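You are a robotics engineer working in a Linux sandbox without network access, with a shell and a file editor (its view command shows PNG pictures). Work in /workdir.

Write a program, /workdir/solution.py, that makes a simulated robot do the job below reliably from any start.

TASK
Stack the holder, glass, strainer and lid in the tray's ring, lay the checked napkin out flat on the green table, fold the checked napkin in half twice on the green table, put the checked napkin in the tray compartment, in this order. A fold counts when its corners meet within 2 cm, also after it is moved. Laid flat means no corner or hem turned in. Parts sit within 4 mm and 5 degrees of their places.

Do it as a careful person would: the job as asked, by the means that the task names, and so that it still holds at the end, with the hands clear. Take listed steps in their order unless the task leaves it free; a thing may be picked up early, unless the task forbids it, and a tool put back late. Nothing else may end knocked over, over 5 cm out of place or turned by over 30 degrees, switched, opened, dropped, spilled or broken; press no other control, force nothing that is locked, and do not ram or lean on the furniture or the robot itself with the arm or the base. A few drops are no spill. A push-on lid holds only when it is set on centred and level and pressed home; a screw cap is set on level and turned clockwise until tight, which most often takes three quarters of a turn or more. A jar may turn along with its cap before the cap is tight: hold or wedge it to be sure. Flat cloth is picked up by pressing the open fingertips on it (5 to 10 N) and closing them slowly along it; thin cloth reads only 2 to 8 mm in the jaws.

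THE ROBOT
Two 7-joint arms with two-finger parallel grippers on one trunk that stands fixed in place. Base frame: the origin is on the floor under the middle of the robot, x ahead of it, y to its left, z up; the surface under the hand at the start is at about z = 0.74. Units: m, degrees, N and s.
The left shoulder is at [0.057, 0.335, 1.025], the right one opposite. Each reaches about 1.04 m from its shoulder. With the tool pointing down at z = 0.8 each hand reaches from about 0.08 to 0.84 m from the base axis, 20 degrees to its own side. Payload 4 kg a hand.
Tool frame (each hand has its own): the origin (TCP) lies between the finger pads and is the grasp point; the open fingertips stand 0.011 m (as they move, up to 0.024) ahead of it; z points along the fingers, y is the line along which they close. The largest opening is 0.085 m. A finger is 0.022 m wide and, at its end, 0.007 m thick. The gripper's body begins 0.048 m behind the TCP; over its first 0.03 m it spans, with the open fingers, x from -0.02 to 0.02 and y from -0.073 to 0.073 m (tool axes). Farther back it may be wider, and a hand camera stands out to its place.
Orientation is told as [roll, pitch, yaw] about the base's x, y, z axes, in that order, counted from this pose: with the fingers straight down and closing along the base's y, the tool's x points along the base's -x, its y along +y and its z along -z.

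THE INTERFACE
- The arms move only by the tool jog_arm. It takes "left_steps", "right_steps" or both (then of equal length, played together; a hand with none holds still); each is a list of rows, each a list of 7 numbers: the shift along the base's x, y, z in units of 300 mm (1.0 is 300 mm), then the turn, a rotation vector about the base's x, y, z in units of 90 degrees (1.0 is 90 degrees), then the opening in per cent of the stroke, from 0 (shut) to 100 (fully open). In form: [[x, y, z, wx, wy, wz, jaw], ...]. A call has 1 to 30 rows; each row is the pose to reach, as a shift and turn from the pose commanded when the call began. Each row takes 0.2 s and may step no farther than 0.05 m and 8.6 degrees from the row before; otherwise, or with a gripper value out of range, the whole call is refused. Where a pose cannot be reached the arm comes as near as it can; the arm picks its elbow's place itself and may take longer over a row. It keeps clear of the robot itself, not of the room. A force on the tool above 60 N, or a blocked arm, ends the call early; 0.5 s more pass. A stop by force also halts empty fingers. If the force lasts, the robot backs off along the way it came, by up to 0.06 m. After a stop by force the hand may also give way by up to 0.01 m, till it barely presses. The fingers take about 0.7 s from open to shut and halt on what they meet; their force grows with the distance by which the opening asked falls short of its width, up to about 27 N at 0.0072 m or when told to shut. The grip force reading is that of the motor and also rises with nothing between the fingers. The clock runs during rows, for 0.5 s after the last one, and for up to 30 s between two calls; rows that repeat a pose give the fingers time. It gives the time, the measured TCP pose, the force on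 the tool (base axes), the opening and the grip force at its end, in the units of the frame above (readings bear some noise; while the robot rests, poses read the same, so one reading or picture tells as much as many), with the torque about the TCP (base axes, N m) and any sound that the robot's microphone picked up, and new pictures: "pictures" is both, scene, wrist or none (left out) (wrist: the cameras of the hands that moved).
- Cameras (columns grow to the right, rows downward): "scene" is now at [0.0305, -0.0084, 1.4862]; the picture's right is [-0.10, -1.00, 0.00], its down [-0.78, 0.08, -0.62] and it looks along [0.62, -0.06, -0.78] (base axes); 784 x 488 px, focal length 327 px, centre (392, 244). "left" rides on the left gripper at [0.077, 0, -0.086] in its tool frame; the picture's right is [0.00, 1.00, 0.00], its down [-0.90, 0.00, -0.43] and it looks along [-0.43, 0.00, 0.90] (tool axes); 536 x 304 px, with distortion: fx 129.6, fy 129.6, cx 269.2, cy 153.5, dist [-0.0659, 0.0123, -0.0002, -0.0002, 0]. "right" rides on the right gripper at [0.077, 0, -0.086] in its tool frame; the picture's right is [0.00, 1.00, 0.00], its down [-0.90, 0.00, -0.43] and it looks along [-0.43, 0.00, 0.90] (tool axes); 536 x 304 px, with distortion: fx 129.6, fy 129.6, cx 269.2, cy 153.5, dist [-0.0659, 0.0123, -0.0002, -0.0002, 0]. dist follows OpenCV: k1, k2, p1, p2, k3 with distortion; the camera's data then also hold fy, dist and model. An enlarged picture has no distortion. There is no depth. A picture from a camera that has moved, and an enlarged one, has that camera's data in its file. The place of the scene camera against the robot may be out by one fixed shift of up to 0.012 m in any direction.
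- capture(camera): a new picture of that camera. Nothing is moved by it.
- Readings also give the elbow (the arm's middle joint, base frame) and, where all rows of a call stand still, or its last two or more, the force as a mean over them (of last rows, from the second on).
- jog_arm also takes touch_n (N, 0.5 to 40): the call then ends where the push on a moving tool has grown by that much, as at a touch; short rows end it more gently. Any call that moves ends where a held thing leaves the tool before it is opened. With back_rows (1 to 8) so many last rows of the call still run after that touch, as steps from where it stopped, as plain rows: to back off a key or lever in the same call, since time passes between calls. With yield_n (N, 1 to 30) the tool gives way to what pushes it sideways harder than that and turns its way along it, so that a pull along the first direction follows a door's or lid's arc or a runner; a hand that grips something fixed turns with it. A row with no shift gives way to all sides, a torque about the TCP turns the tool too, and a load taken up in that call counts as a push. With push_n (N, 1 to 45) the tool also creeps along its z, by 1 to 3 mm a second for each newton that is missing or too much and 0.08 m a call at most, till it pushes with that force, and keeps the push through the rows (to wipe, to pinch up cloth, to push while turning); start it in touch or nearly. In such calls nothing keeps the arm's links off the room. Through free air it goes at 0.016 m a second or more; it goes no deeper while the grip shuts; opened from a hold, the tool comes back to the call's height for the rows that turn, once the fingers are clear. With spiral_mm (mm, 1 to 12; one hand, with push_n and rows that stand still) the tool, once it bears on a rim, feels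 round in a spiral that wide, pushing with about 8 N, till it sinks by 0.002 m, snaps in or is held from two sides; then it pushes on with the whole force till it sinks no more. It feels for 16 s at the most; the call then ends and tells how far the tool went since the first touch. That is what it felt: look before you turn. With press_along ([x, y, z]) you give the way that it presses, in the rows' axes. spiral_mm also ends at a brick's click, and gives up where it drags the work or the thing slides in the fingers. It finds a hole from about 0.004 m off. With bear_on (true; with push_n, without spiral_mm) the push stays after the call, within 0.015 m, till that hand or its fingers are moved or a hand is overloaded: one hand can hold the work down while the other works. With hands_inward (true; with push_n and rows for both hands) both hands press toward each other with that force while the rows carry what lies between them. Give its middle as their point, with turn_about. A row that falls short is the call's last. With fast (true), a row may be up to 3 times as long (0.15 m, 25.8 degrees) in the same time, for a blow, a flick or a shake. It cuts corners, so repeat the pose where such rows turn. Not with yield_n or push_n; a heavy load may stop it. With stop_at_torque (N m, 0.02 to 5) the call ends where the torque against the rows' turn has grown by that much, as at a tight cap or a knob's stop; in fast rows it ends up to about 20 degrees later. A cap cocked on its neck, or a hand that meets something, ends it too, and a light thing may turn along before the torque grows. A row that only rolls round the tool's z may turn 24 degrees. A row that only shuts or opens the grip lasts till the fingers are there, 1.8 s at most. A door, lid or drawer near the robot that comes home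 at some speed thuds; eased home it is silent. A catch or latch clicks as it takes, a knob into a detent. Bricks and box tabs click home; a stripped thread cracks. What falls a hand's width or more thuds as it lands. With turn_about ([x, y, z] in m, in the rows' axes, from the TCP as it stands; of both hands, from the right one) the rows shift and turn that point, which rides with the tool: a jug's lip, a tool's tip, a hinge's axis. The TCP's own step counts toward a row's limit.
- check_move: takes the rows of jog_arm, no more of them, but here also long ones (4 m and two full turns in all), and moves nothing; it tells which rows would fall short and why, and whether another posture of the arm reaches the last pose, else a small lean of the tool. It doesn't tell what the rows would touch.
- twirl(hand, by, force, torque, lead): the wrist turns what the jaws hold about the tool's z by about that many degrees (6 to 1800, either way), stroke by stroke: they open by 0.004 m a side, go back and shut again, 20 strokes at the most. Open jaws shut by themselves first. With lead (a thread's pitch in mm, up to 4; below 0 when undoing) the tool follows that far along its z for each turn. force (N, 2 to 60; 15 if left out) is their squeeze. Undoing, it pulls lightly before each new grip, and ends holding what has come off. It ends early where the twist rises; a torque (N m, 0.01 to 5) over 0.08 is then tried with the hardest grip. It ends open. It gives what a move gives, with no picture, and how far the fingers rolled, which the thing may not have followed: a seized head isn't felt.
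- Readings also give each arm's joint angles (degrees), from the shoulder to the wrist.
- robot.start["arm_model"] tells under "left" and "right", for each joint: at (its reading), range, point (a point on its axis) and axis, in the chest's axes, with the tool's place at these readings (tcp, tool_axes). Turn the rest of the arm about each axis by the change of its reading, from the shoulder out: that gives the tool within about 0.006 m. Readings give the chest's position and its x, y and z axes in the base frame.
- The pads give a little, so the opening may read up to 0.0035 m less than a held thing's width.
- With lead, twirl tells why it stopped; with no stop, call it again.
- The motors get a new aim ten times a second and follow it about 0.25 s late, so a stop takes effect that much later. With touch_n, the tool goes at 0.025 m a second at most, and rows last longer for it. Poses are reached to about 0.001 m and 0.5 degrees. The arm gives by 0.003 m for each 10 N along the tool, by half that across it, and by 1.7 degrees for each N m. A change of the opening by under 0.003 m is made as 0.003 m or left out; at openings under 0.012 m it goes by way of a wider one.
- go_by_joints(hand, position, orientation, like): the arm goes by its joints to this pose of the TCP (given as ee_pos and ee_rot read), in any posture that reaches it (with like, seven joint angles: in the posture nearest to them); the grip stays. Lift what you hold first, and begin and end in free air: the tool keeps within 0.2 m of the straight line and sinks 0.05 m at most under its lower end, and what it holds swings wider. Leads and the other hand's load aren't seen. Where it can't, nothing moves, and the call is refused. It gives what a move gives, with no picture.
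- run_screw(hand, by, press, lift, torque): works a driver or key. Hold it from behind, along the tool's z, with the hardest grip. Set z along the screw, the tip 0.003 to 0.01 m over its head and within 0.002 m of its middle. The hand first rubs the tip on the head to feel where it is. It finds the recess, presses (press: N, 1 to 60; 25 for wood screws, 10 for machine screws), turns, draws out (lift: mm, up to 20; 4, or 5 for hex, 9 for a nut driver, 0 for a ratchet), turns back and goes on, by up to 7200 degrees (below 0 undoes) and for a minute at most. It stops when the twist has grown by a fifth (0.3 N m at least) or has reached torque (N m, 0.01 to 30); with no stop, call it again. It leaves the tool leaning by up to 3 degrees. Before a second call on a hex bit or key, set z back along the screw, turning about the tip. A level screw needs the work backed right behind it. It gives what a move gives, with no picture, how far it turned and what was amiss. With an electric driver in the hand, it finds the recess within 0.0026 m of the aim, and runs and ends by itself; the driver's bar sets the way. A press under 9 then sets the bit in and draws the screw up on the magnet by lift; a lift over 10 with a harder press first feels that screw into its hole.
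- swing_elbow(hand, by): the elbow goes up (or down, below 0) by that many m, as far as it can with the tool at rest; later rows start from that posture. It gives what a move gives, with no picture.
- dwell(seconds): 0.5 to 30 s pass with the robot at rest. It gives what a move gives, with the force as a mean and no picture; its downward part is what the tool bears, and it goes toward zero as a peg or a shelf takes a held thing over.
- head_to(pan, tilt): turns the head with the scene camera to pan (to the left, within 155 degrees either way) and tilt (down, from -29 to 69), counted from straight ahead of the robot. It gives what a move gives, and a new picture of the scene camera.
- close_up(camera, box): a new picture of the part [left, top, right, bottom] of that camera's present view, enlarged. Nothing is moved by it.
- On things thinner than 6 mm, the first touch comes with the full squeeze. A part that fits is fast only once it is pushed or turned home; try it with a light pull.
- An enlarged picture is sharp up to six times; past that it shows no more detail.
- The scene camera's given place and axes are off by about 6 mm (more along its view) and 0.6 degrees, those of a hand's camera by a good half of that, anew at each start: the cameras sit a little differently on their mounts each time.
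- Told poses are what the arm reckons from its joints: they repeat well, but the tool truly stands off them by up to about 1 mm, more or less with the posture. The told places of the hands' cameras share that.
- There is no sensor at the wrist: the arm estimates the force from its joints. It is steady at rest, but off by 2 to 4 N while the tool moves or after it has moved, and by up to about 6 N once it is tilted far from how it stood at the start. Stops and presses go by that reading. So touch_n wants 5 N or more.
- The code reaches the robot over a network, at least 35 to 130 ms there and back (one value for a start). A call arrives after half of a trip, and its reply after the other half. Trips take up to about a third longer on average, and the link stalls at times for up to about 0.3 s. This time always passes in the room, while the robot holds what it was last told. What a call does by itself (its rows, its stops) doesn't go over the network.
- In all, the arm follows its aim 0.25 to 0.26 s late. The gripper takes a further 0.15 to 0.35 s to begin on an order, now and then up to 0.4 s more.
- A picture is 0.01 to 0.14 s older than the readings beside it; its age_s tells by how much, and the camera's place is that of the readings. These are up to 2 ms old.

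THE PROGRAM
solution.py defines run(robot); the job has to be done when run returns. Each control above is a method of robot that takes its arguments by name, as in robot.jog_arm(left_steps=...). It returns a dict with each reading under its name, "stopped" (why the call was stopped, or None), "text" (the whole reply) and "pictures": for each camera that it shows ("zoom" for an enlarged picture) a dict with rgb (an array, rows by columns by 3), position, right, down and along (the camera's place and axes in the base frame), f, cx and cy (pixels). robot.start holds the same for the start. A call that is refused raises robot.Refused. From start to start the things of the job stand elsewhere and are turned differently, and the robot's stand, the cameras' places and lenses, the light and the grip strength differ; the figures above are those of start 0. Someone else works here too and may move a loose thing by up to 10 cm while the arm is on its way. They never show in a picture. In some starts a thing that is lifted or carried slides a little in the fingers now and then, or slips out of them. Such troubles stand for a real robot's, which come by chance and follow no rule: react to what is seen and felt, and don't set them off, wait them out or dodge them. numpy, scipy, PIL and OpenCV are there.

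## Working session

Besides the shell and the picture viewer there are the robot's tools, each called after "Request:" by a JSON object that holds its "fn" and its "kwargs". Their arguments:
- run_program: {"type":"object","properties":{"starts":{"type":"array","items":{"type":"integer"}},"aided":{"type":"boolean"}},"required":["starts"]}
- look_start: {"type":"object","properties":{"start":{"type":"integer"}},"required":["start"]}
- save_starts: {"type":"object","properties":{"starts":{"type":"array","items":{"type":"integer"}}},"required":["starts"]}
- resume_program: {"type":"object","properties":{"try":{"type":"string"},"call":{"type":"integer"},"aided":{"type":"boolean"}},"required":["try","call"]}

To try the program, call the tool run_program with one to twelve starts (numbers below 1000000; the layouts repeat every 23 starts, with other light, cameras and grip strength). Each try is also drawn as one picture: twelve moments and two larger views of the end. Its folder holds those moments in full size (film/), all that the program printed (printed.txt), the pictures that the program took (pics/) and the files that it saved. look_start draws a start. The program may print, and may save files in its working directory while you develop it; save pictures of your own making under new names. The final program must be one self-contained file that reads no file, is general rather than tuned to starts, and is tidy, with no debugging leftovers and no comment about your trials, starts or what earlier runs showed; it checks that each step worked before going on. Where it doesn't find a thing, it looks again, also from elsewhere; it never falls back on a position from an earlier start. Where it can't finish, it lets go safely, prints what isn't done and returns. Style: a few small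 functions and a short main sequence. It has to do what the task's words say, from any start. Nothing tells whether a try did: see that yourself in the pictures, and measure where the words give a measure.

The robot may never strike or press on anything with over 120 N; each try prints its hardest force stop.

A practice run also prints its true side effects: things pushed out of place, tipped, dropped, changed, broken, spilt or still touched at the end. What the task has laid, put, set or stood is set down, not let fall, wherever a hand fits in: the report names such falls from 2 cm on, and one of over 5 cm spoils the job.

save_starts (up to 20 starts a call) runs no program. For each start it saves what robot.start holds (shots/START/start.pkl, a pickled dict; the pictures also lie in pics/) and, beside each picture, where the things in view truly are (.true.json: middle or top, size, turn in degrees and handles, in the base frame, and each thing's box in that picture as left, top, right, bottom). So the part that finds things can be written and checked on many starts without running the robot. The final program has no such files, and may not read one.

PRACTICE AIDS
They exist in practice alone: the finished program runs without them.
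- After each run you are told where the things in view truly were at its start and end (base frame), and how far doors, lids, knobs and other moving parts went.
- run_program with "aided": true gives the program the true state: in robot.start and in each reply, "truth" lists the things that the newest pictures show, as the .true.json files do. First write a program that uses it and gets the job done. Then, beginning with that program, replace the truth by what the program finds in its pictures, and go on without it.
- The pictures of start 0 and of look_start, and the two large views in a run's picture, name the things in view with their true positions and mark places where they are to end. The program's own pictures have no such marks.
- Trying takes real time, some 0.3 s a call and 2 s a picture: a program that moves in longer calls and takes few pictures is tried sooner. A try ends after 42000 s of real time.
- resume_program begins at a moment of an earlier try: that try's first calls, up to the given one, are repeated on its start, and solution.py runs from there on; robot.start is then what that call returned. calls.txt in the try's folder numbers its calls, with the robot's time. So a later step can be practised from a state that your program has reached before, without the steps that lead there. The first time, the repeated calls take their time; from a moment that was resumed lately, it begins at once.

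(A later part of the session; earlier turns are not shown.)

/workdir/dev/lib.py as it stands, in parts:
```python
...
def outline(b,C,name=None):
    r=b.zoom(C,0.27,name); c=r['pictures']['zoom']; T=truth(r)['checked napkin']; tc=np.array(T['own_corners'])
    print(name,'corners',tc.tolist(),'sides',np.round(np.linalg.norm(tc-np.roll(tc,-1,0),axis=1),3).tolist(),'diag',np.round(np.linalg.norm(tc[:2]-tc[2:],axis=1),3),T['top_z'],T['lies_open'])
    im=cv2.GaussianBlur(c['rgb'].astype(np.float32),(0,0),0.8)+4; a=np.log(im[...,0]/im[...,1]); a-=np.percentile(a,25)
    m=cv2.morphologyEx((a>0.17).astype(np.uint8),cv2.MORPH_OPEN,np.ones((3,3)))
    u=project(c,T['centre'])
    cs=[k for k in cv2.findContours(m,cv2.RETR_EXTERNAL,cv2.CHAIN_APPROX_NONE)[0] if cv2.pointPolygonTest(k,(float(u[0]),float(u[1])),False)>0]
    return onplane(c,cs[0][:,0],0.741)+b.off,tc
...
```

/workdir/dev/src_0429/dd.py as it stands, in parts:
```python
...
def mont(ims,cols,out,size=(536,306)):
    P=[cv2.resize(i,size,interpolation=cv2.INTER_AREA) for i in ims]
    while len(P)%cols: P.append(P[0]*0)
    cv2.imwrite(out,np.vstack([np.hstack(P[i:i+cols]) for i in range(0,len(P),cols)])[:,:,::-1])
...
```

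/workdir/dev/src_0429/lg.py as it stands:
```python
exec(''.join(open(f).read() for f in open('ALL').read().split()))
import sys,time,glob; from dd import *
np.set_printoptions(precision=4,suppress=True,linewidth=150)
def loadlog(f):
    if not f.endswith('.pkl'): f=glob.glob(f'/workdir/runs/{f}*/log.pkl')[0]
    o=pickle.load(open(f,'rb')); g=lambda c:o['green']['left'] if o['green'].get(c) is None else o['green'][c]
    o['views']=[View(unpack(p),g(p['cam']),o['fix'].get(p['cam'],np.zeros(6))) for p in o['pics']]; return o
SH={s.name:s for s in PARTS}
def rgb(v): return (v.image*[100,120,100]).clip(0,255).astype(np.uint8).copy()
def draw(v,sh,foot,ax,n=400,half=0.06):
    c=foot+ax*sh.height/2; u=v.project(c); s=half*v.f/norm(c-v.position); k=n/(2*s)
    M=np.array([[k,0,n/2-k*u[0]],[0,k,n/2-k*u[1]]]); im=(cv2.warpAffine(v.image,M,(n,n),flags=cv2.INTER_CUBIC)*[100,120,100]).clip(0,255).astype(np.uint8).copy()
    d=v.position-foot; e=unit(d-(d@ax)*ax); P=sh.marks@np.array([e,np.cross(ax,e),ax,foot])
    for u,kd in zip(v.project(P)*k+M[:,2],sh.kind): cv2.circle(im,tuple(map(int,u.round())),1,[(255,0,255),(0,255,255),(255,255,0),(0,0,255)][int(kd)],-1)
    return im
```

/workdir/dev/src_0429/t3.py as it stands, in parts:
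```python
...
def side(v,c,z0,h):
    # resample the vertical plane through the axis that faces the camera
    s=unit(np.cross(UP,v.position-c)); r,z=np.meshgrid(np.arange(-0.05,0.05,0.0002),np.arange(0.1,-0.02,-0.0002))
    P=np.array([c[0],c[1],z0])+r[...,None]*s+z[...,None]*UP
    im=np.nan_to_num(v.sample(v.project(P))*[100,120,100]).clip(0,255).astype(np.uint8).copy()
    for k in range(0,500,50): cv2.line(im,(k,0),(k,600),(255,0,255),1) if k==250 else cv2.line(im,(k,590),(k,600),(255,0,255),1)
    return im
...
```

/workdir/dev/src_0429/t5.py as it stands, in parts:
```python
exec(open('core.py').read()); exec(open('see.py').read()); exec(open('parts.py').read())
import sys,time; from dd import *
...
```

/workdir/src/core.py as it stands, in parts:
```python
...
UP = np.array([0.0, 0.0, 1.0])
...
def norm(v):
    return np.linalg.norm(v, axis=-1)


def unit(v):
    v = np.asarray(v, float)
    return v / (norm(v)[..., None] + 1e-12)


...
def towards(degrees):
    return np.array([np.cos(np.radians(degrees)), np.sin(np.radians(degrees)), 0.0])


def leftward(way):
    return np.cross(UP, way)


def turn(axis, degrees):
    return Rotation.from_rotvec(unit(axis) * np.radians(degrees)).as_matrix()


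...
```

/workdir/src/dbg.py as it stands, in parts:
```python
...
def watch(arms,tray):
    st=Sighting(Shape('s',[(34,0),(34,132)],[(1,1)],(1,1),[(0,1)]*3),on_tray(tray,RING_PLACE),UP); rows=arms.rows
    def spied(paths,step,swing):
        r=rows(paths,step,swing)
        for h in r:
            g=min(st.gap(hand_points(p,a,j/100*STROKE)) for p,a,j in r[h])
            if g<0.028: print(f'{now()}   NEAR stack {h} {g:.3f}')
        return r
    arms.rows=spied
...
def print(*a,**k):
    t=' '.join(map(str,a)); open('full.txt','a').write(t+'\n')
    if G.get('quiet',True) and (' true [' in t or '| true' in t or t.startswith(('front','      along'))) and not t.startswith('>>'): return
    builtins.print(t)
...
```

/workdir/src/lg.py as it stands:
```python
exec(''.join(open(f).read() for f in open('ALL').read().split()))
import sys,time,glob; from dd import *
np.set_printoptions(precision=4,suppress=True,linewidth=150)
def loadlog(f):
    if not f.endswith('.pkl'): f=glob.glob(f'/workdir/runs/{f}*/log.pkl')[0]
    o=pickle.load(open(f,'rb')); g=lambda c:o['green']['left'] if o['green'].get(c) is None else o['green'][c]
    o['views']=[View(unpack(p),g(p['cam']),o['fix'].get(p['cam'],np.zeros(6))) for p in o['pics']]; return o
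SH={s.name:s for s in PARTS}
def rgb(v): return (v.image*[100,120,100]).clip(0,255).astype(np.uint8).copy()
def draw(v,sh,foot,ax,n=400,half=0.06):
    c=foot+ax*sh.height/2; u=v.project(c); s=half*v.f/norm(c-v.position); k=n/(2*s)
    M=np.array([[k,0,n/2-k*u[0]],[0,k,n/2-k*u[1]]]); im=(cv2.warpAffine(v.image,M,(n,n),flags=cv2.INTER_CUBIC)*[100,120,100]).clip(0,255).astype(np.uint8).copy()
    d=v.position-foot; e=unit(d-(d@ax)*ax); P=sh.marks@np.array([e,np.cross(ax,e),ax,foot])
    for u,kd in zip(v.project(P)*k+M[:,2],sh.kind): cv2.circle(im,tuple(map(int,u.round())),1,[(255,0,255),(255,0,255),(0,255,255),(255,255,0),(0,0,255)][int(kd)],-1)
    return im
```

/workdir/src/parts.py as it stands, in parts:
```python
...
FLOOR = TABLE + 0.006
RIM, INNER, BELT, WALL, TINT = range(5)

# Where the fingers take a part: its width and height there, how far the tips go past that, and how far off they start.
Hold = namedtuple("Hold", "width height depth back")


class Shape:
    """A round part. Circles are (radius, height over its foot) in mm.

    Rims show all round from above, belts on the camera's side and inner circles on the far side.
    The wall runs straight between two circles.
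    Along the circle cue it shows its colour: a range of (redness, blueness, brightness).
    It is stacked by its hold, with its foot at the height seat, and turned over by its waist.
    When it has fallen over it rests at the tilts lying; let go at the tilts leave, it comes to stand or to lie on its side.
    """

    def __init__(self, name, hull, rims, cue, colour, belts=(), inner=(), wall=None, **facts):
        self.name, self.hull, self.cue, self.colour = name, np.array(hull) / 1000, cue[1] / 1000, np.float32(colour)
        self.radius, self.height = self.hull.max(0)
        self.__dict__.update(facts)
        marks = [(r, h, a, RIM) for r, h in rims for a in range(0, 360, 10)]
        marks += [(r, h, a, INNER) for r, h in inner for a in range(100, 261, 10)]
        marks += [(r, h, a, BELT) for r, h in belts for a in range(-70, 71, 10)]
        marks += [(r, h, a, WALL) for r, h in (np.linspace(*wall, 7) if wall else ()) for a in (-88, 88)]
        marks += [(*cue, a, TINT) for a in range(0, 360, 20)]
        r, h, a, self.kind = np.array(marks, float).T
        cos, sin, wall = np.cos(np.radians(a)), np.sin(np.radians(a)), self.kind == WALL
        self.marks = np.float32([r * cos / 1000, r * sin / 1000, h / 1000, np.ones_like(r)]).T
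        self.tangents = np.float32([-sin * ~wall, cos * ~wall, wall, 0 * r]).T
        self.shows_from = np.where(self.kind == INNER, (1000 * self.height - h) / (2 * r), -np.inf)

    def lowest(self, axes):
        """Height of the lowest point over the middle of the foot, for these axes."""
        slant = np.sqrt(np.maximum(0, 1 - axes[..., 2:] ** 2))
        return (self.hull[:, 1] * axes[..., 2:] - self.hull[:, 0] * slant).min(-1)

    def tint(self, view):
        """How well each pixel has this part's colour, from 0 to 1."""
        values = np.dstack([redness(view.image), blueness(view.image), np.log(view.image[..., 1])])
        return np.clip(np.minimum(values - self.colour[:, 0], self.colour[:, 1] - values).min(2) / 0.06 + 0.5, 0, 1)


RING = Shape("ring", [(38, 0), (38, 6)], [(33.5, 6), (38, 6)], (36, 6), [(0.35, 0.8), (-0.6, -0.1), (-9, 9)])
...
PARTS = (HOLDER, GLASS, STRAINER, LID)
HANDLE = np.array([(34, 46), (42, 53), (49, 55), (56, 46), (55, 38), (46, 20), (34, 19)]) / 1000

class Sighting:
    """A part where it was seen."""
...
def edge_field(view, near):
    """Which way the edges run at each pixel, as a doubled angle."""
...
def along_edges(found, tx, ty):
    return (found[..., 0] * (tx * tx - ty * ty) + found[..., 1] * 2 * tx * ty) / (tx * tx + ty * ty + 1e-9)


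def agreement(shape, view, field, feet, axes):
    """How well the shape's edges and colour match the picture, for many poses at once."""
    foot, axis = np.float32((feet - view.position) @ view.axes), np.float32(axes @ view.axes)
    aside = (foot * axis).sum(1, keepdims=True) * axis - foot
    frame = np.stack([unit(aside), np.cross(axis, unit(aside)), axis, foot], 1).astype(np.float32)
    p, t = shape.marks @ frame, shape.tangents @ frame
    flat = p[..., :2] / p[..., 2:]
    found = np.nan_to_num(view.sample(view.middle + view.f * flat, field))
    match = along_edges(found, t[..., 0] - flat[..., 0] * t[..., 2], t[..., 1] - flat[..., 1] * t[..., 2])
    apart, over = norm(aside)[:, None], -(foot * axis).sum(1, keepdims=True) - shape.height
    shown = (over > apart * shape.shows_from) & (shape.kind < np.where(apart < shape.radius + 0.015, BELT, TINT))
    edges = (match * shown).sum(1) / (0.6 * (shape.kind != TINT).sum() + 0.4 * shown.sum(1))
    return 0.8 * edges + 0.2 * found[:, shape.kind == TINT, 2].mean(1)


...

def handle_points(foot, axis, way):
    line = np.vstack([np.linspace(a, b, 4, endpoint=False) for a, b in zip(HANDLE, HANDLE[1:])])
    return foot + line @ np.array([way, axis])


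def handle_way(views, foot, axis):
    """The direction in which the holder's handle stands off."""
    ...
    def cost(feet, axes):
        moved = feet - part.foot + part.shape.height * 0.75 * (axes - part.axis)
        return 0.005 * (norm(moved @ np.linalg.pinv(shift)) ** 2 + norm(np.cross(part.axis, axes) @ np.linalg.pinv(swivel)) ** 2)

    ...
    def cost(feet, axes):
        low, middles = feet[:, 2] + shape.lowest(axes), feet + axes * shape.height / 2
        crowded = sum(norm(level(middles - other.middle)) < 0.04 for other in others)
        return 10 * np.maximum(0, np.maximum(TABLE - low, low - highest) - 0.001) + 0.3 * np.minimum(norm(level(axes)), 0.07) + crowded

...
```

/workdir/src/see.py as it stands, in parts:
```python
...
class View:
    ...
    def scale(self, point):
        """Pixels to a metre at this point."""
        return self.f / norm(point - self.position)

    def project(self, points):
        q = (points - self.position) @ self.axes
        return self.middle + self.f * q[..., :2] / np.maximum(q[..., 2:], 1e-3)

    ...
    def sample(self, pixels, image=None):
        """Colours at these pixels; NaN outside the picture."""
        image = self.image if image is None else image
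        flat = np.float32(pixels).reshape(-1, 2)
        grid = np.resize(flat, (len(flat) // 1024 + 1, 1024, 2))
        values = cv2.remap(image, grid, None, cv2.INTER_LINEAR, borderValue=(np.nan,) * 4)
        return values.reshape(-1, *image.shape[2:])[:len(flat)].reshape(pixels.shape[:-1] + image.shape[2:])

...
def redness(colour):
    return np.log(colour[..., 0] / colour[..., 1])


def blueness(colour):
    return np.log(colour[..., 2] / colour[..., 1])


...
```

View /tmp/a.png

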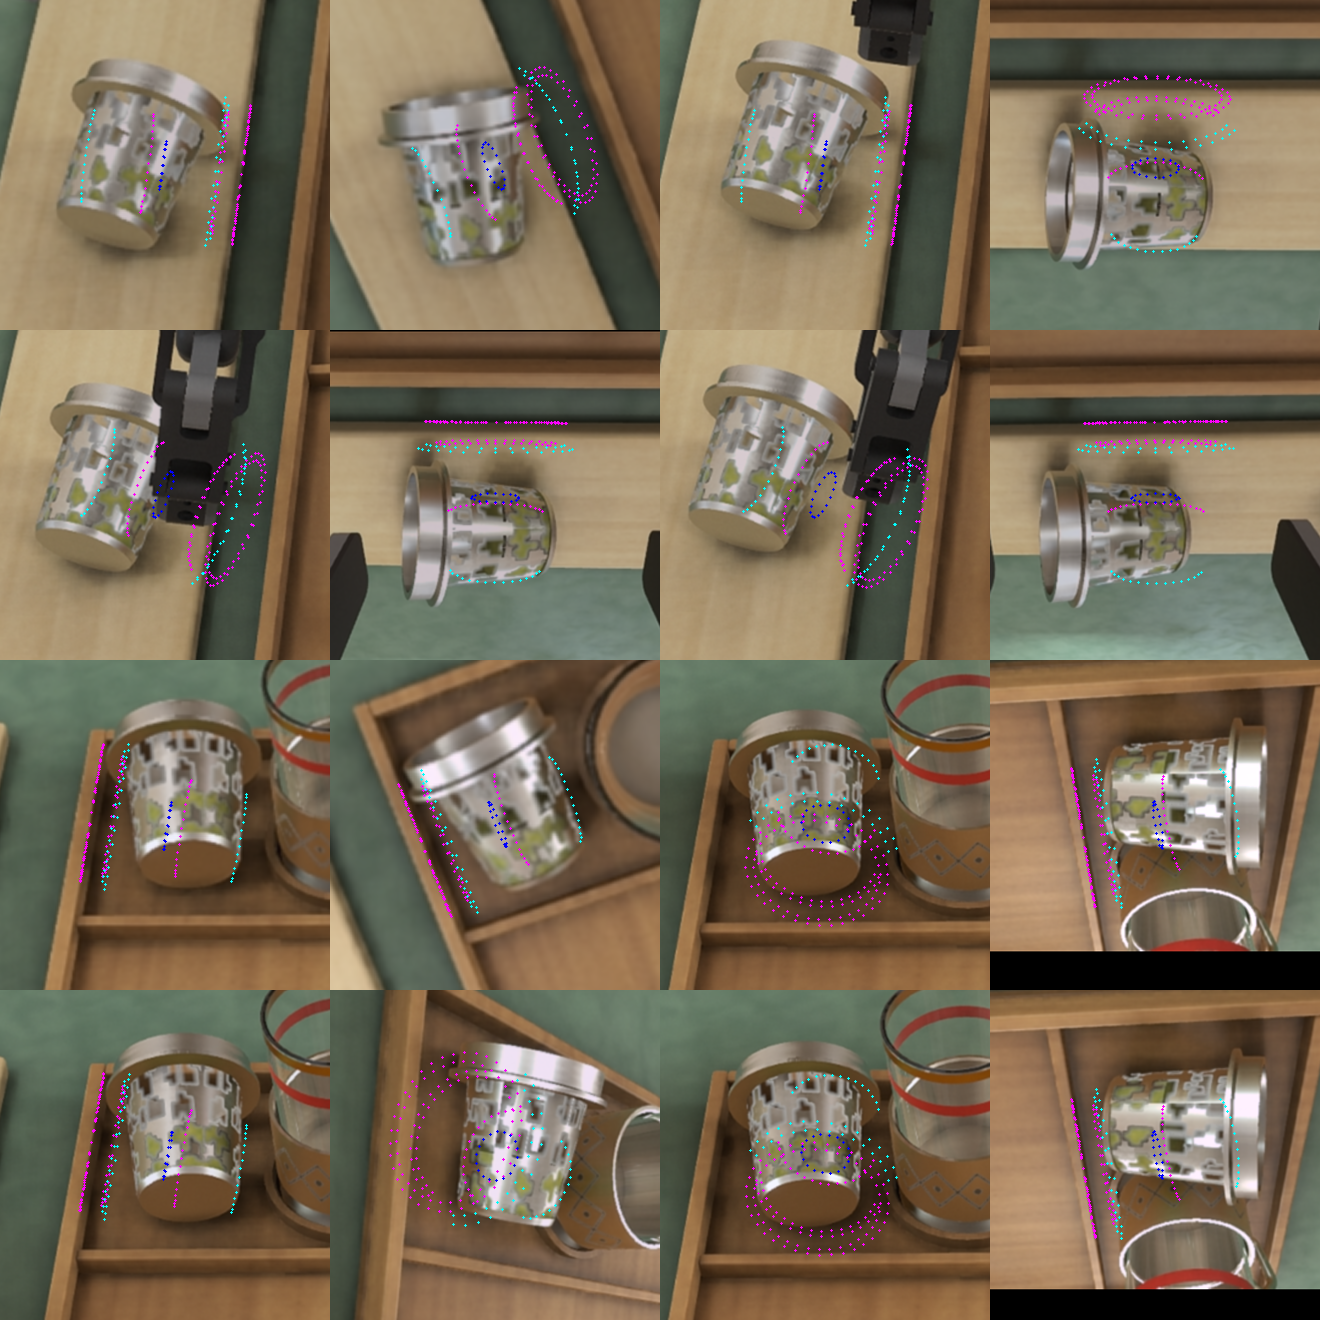

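```bash
cd /workdir/src; cp parts.py ../dev/parts_0530.py; python3 - <<'EOF'
s=open('parts.py').read()
a=s.index('RIM, INNER'); b=s.index('HANDLE = ')
s=s[:a]+'''
# Where the fingers take a part: its width and height there, how far the tips go past that, and how far off they start.
Hold = namedtuple("Hold", "width height depth back")


class Shape:
    """A round part, given by points (radius, height over its foot) in mm: its profile, and the circles that show as edges.

    Walls are straight stretches of its outline. Along the circle cue it shows its colour, a range of (redness,
    blueness, brightness). It is stacked by its hold, with its foot at the height seat, and turned over by its waist.
    Fallen over, it rests at the tilts lying; let go at the tilts leave, it comes to stand or to lie on its side.
    """

    def __init__(self, name, profile, circles, cue, colour, walls=(), clear=False, **facts):
        self.name, self.profile, self.cue, self.colour = name, np.array(profile) / 1000, cue[1] / 1000, np.float32(colour)
        self.radius, self.height = self.profile.max(0)
        self.__dict__.update(facts)
        solid = cv2.fillPoly(np.zeros((400, 200), np.uint8), [np.int32(4000 * self.profile + [0, 20])], int(not clear))
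        self.solid = cv2.erode(solid, np.ones((5, 5))) > 0
        marks = [(r, h, a, 0.175 * r, 0) for r, h in circles for a in range(5, 360, 10)]
        marks += [(r, h, a, 0, 5) for low, high in walls for a in (-88, 88)
                  for r, h in np.linspace(low, high, round((high[1] - low[1]) / 5) + 1)]
        marks += [(*cue, a, 0, 0) for a in range(0, 360, 20)]
        r, h, a, around, upward = np.array(marks, float).T
        cos, sin = np.cos(np.radians(a)), np.sin(np.radians(a))
        self.marks = np.float32([r * cos / 1000, r * sin / 1000, h / 1000, np.ones_like(r)]).T
        self.tangents = np.float32([-sin * around, cos * around, upward, 0 * r]).T / 1000

    def lowest(self, axes):
        """Height of the lowest point over the middle of the foot, for these axes."""
        slant = np.sqrt(np.maximum(0, 1 - axes[..., 2:] ** 2))
        return (self.profile[:, 1] * axes[..., 2:] - self.profile[:, 0] * slant).min(-1)

    def tint(self, view):
        """How well each pixel has this part's colour, from 0 to 1."""
        values = np.dstack([redness(view.image), blueness(view.image), np.log(view.image[..., 1])])
        return np.clip(np.minimum(values - self.colour[:, 0], self.colour[:, 1] - values).min(2) / 0.06 + 0.5, 0, 1)

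    def weights(self, distance):
        """What share of the visible edges each mark stands for, seen from this far off at each of the ELEVATIONS."""
        eyes = distance * np.array([towards(e)[[0, 2, 1]] for e in ELEVATIONS]) + UP * self.height / 2
        rays = unit(eyes[:, None] - self.marks[:, :3])
        steps = 4000 * (self.marks[:, None, :3] + rays[:, :, None] * np.arange(0.002, 0.08, 0.001)[:, None])
        hidden = self.solid[np.int32(np.clip(steps[..., 2] + 20, 0, 399)), np.int32(np.minimum(norm(steps[..., :2]), 199))].any(2)
        length = norm(np.cross(self.tangents[:, :3], rays)) * ~hidden
        # Seen edge-on, the far half of a circle only repeats the near one.
        length *= np.where(self.marks[:, 0] < 0, np.minimum(1, np.abs(rays[..., 2]) / 0.3), 1)
        return np.float32(length / (length.sum(1, keepdims=True) + 0.05))


ELEVATIONS = np.arange(-90, 91, 4)
RING = Shape("ring", [(33.5, 0), (38, 0), (38, 6), (33.5, 6)], [(33.5, 6), (38, 6)], (36, 6), [(0.35, 0.8), (-0.6, -0.1), (-9, 9)])
HOLDER = Shape("holder", [(0, 0), (33, 0), (31.5, 11), (32, 48.5), (29.4, 48.5), (29.4, 13.5), (0, 13.5)],
               [(32.2, 47.8), (29.4, 47), (33, 0.7), (33.3, 4.3), (32, 10.6), (29.2, 13.5), (26.7, 13.5)],
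               (14, 42), [(0.17, 0.45), (-0.17, 0.1), (-0.9, 0.15)], walls=[((31.5, 13), (31.5, 44))],
               hold=Hold(0.065, 0.035, 0.013, 0.048), waist=Hold(0.064, 0.028, 0.013, 0.065),
               seat=0.0, lying=[90], leave=[30, 90, 108])
GLASS = Shape("glass", [(25, 0), (30.8, 85)], [(30.8, 84), (30.5, 78), (29.8, 64.2), (29.5, 58.7)],
              (29.6, 61.5), [(0.7, 9), (-0.25, 0.3), (-9, 9)], walls=[((26, 10), (30, 76))], clear=True,
              hold=Hold(0.062, 0.080, 0.014, 0.041), waist=Hold(0.059, 0.043, 0.008, 0.06),
              seat=0.0125, lying=[87], leave=[0, 87, 108])
STRAINER = Shape("strainer", [(0, 0), (19.5, 0), (24.5, 49), (32.3, 49), (32.3, 52), (29, 52), (29, 62), (25.8, 62), (25.8, 52),
                              (23, 52), (20.7, 23.5), (0, 23.5)],
                 [(29, 61.7), (25.8, 61.8), (32.2, 51.4), (29, 52.8), (19.7, 0.5), (23.9, 52), (25.8, 53.2), (20.7, 23.5), (32.2, 49.3)],
                 (10, 30), [(0.05, 0.34), (-1.0, -0.3), (-9, 9)], walls=[((20, 3), (24, 44)), ((29, 55), (29, 60))],
                 hold=Hold(0.065, 0.051, 0.009, 0.042), waist=Hold(0.065, 0.051, 0.009, 0.065),
                 seat=0.047, lying=[76], leave=[0, 76, 108])
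LID = Shape("lid", [(0, 0), (23, 0), (23, 7), (29.3, 7), (29.3, 9), (7.3, 14), (7.8, 28), (0, 28)],
            [(29.3, 9), (7.8, 26.7), (7.3, 14), (23, 0)], (20, 12), [(-9, 0.15), (0.38, 9), (-9, 9)],
            hold=Hold(0.016, 0.024, 0.006, 0.032), waist=Hold(0.0586, 0.009, 0.006, 0.04),
            seat=0.1025, lying=[140], leave=[62])
PARTS = (HOLDER, GLASS, STRAINER, LID)
'''+s[b:]
a=s.index('def agreement'); b=s.index('def handle_points')
s=s[:a]+'''def agreement(shape, view, field, weights, feet, axes, every=1):
    """How well the shape's edges and colour match the picture, for many poses at once, by every so many marks."""
    foot, axis = np.float32((feet - view.position) @ view.axes), np.float32(axes @ view.axes)
    aside = (foot * axis).sum(1, keepdims=True) * axis - foot
    frame = np.stack([unit(aside), np.cross(axis, unit(aside)), axis, foot], 1).astype(np.float32)
    p, t = shape.marks[::every] @ frame, shape.tangents[::every] @ frame
    flat = p[..., :2] / p[..., 2:]
    found = np.nan_to_num(view.sample(view.middle + view.f * flat, field))
    match = along_edges(found, t[..., 0] - flat[..., 0] * t[..., 2], t[..., 1] - flat[..., 1] * t[..., 2])
    elevation = np.degrees(np.arctan2(-(foot * axis).sum(1) - shape.height / 2, norm(aside)))
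    edges = every * (match * weights[np.int32((elevation + 92) / 4), ::every]).sum(1)
    return 0.8 * edges + 0.2 * found[:, ~shape.tangents[::every].any(1), 2].mean(1)


def refine(shape, views, feet, axes, cost, shift=np.eye(3), swivel=np.eye(3), trust=50):
    """Searches on from the given poses for the best match less cost. Rows of shift and swivel scale its steps.

    With trust over 50 the score leans to the better view, as the other one may be blocked.
    """
    random = np.random.default_rng(0)
    middle, near = shape.height * 0.75, feet.mean(0)
    sharp = [np.dstack([edge_field(view, near), shape.tint(view)]) for view in views]
    weights = [shape.weights(norm(near + middle * axes.mean(0) - view.position)) for view in views]
    for blur, keep, rounds, every in ((0.002, 400, 3, 3), (0.001, 100, 5, 1), (0.0005, 20, 6, 1)):
        fields = [cv2.GaussianBlur(field, (0, 0), blur * view.scale(near)) for view, field in zip(views, sharp)]
        for k in range(rounds):
            scores = np.hstack([[agreement(shape, *seen, feet[i:i + 2000], axes[i:i + 2000], every)
                                 for seen in zip(views, fields, weights)] for i in range(0, len(feet), 2000)])
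            best = np.argsort(cost(feet, axes) - scores.mean(0))[:20000]
            # Of poses much alike only the best goes on, so that a false match cannot crowd out the true one.
            cells = np.round(np.hstack([feet[best] + middle * axes[best], shape.radius * axes[best]]) / (2500 * blur ** 2))
            best = best[np.sort(np.unique(cells, axis=0, return_index=True)[1])[:keep]]
            part = Sighting(shape, feet[best[0]], axes[best[0]], np.percentile(scores[:, best[0]], trust))
            parents = np.resize(best, 2000)
            stride = blur * 0.7 ** k * (np.arange(2000) >= len(best))[:, None]
            centres = feet[parents] + middle * axes[parents] + stride * random.normal(size=(2000, len(shift))) @ shift
            spin = stride / shape.radius * random.normal(size=(2000, len(swivel))) @ swivel
            axes = unit(axes[parents] + np.cross(spin, axes[parents]))
            feet = centres - middle * axes
    if shape is HOLDER:
        part.handle = handle_way(views, part.foot, part.axis)
    return part


'''+s[b:]
s=s.replace("(tx * tx + ty * ty + 1e-9)","(tx * tx + ty * ty + 1e-14)")
open('parts.py','w').write(s)
s=open('lg.py').read()
a=s.index("    for u,kd in zip")
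s=s[:a]+'''    e=np.degrees(np.arctan2(d@ax-sh.height/2,norm(d-(d@ax)*ax))); W=sh.weights(norm(c-v.position))[int((e+92)/4)]
    for u,w in zip(v.project(P)*k+M[:,2],W):
        if w>0.0003 and np.isfinite(u).all() and abs(u).max()<1e4: cv2.circle(im,tuple(map(int,u.round())),1,(255,0,255),-1)
    return im
'''
open('lg.py','w').write(s)
s=open('dbg.py').read()
s=s.replace("Shape('s',[(34,0),(34,132)],[(1,1)],(1,1),[(0,1)]*3)","Shape('s',[(34,0),(34,132)],[(1,1)],(1,1),[(0,1)]*3,clear=True)")
open('dbg.py','w').write(s)
EOF
cat > ev.py <<'EOF'
exec(open('sheet.py').read())
def prep(sh,v,near,blur=0.0005):
    return v,cv2.GaussianBlur(np.dstack([edge_field(v,near),sh.tint(v)]),(0,0),blur*v.scale(near)),sh.weights(norm(near-v.position))
def vs_of(o,n): return o['views'][n['n']-2:n['n']]
def lying(run,t0,sh=STRAINER):
    o=loadlog(run); N=[n for n in o['notes'] if n['name']==sh.name and n['tag']=='spot' and o['pics'][n['n']-1]['t']>t0]
    c=np.array(N[0]['truth']['centre']); tilt=N[0]['truth']['tilt']
    ax=np.array([turn(leftward(towards(w)),tilt)@UP for w in range(0,360,2)]); ft=c-ax*sh.height/2
    sc=sum(agreement(sh,*prep(sh,v,c,0.001),ft,ax) for n in N[:8] for v in vs_of(o,n)); k=sc.argmax()
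    return o,N,Sighting(sh,ft[k],ax[k])
CASES=(('062_start48',87),('064_start115',296),('065_start119',107),('065_start121',92))
EOF
python3 - <<'EOF'
exec(open('ev.py').read())
ims=[]
for run,t0 in CASES:
    o,N,T=lying(run,t0); print(run,T.foot,T.axis)
    for n in N[:6]:
        print('  true',[round(float(agreement(STRAINER,*prep(STRAINER,v,T.middle),T.foot[None],T.axis[None])[0]),2) for v in vs_of(o,n)],'old fit',[round(float(agreement(STRAINER,*prep(STRAINER,v,T.middle),n['foot'][None],n['axis'][None])[0]),2) for v in vs_of(o,n)])
    k={'062_start48':(4,5),'064_start115':(0,3)}.get(run,(1,2))
    ims+=[draw(v,STRAINER,T.foot,T.axis,n=400,half=0.05) for v in (vs_of(o,N[0])[0],vs_of(o,N[k[0]])[1],vs_of(o,N[k[1]])[1])]
mont(ims,4,'/tmp/a.png',(400,400))
EOF
```

```text
062_start48 [0.5758 0.2512 0.7715] [-0.9609 -0.135   0.2419]
  true [0.28, 0.09] old fit [0.15, 0.14]
  true [0.27, 0.1] old fit [0.11, 0.13]
  true [0.26, 0.0] old fit [0.28, 0.0]
  true [0.02, 0.02] old fit [0.0, -0.01]
  true [0.28, 0.16] old fit [0.36, 0.19]
  true [0.04, 0.24] old fit [0.07, 0.31]
064_start115 [0.533  0.376  0.7595] [-0.8403  0.4851  0.2419]
  true [0.22, 0.07] old fit [0.26, 0.06]
  true [0.2, 0.07] old fit [0.23, 0.09]
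  true [0.0, 0.0] old fit [0.1, 0.01]
  true [0.2, 0.07] old fit [0.08, 0.05]
  true [0.0, 0.0] old fit [0.0, -0.02]
  true [0.21, 0.02] old fit [0.16, -0.0]
065_start119 [0.5778 0.2343 0.7715] [ 0.9415 -0.2347  0.2419]
  true [0.21, 0.18] old fit [0.19, 0.04]
  true [0.19, 0.25] old fit [0.17, 0.17]
  true [0.14, 0.21] old fit [0.07, 0.19]
  true [0.2, 0.25] old fit [0.03, 0.15]
  true [0.2, 0.22] old fit [0.19, 0.13]
  true [0.18, 0.21] old fit [0.02, 0.15]
065_start121 [0.7111 0.1609 0.7655] [0.965  0.1014 0.2419]
  true [0.29, 0.16] old fit [0.22, 0.19]
  true [0.33, 0.29] old fit [0.13, 0.17]
  true [0.3, 0.23] old fit [0.22, 0.05]
  true [0.32, 0.3] old fit [0.13, 0.17]
  true [0.31, 0.22] old fit [0.28, 0.06]
  true [0.32, 0.28] old fit [0.13, 0.18]
```

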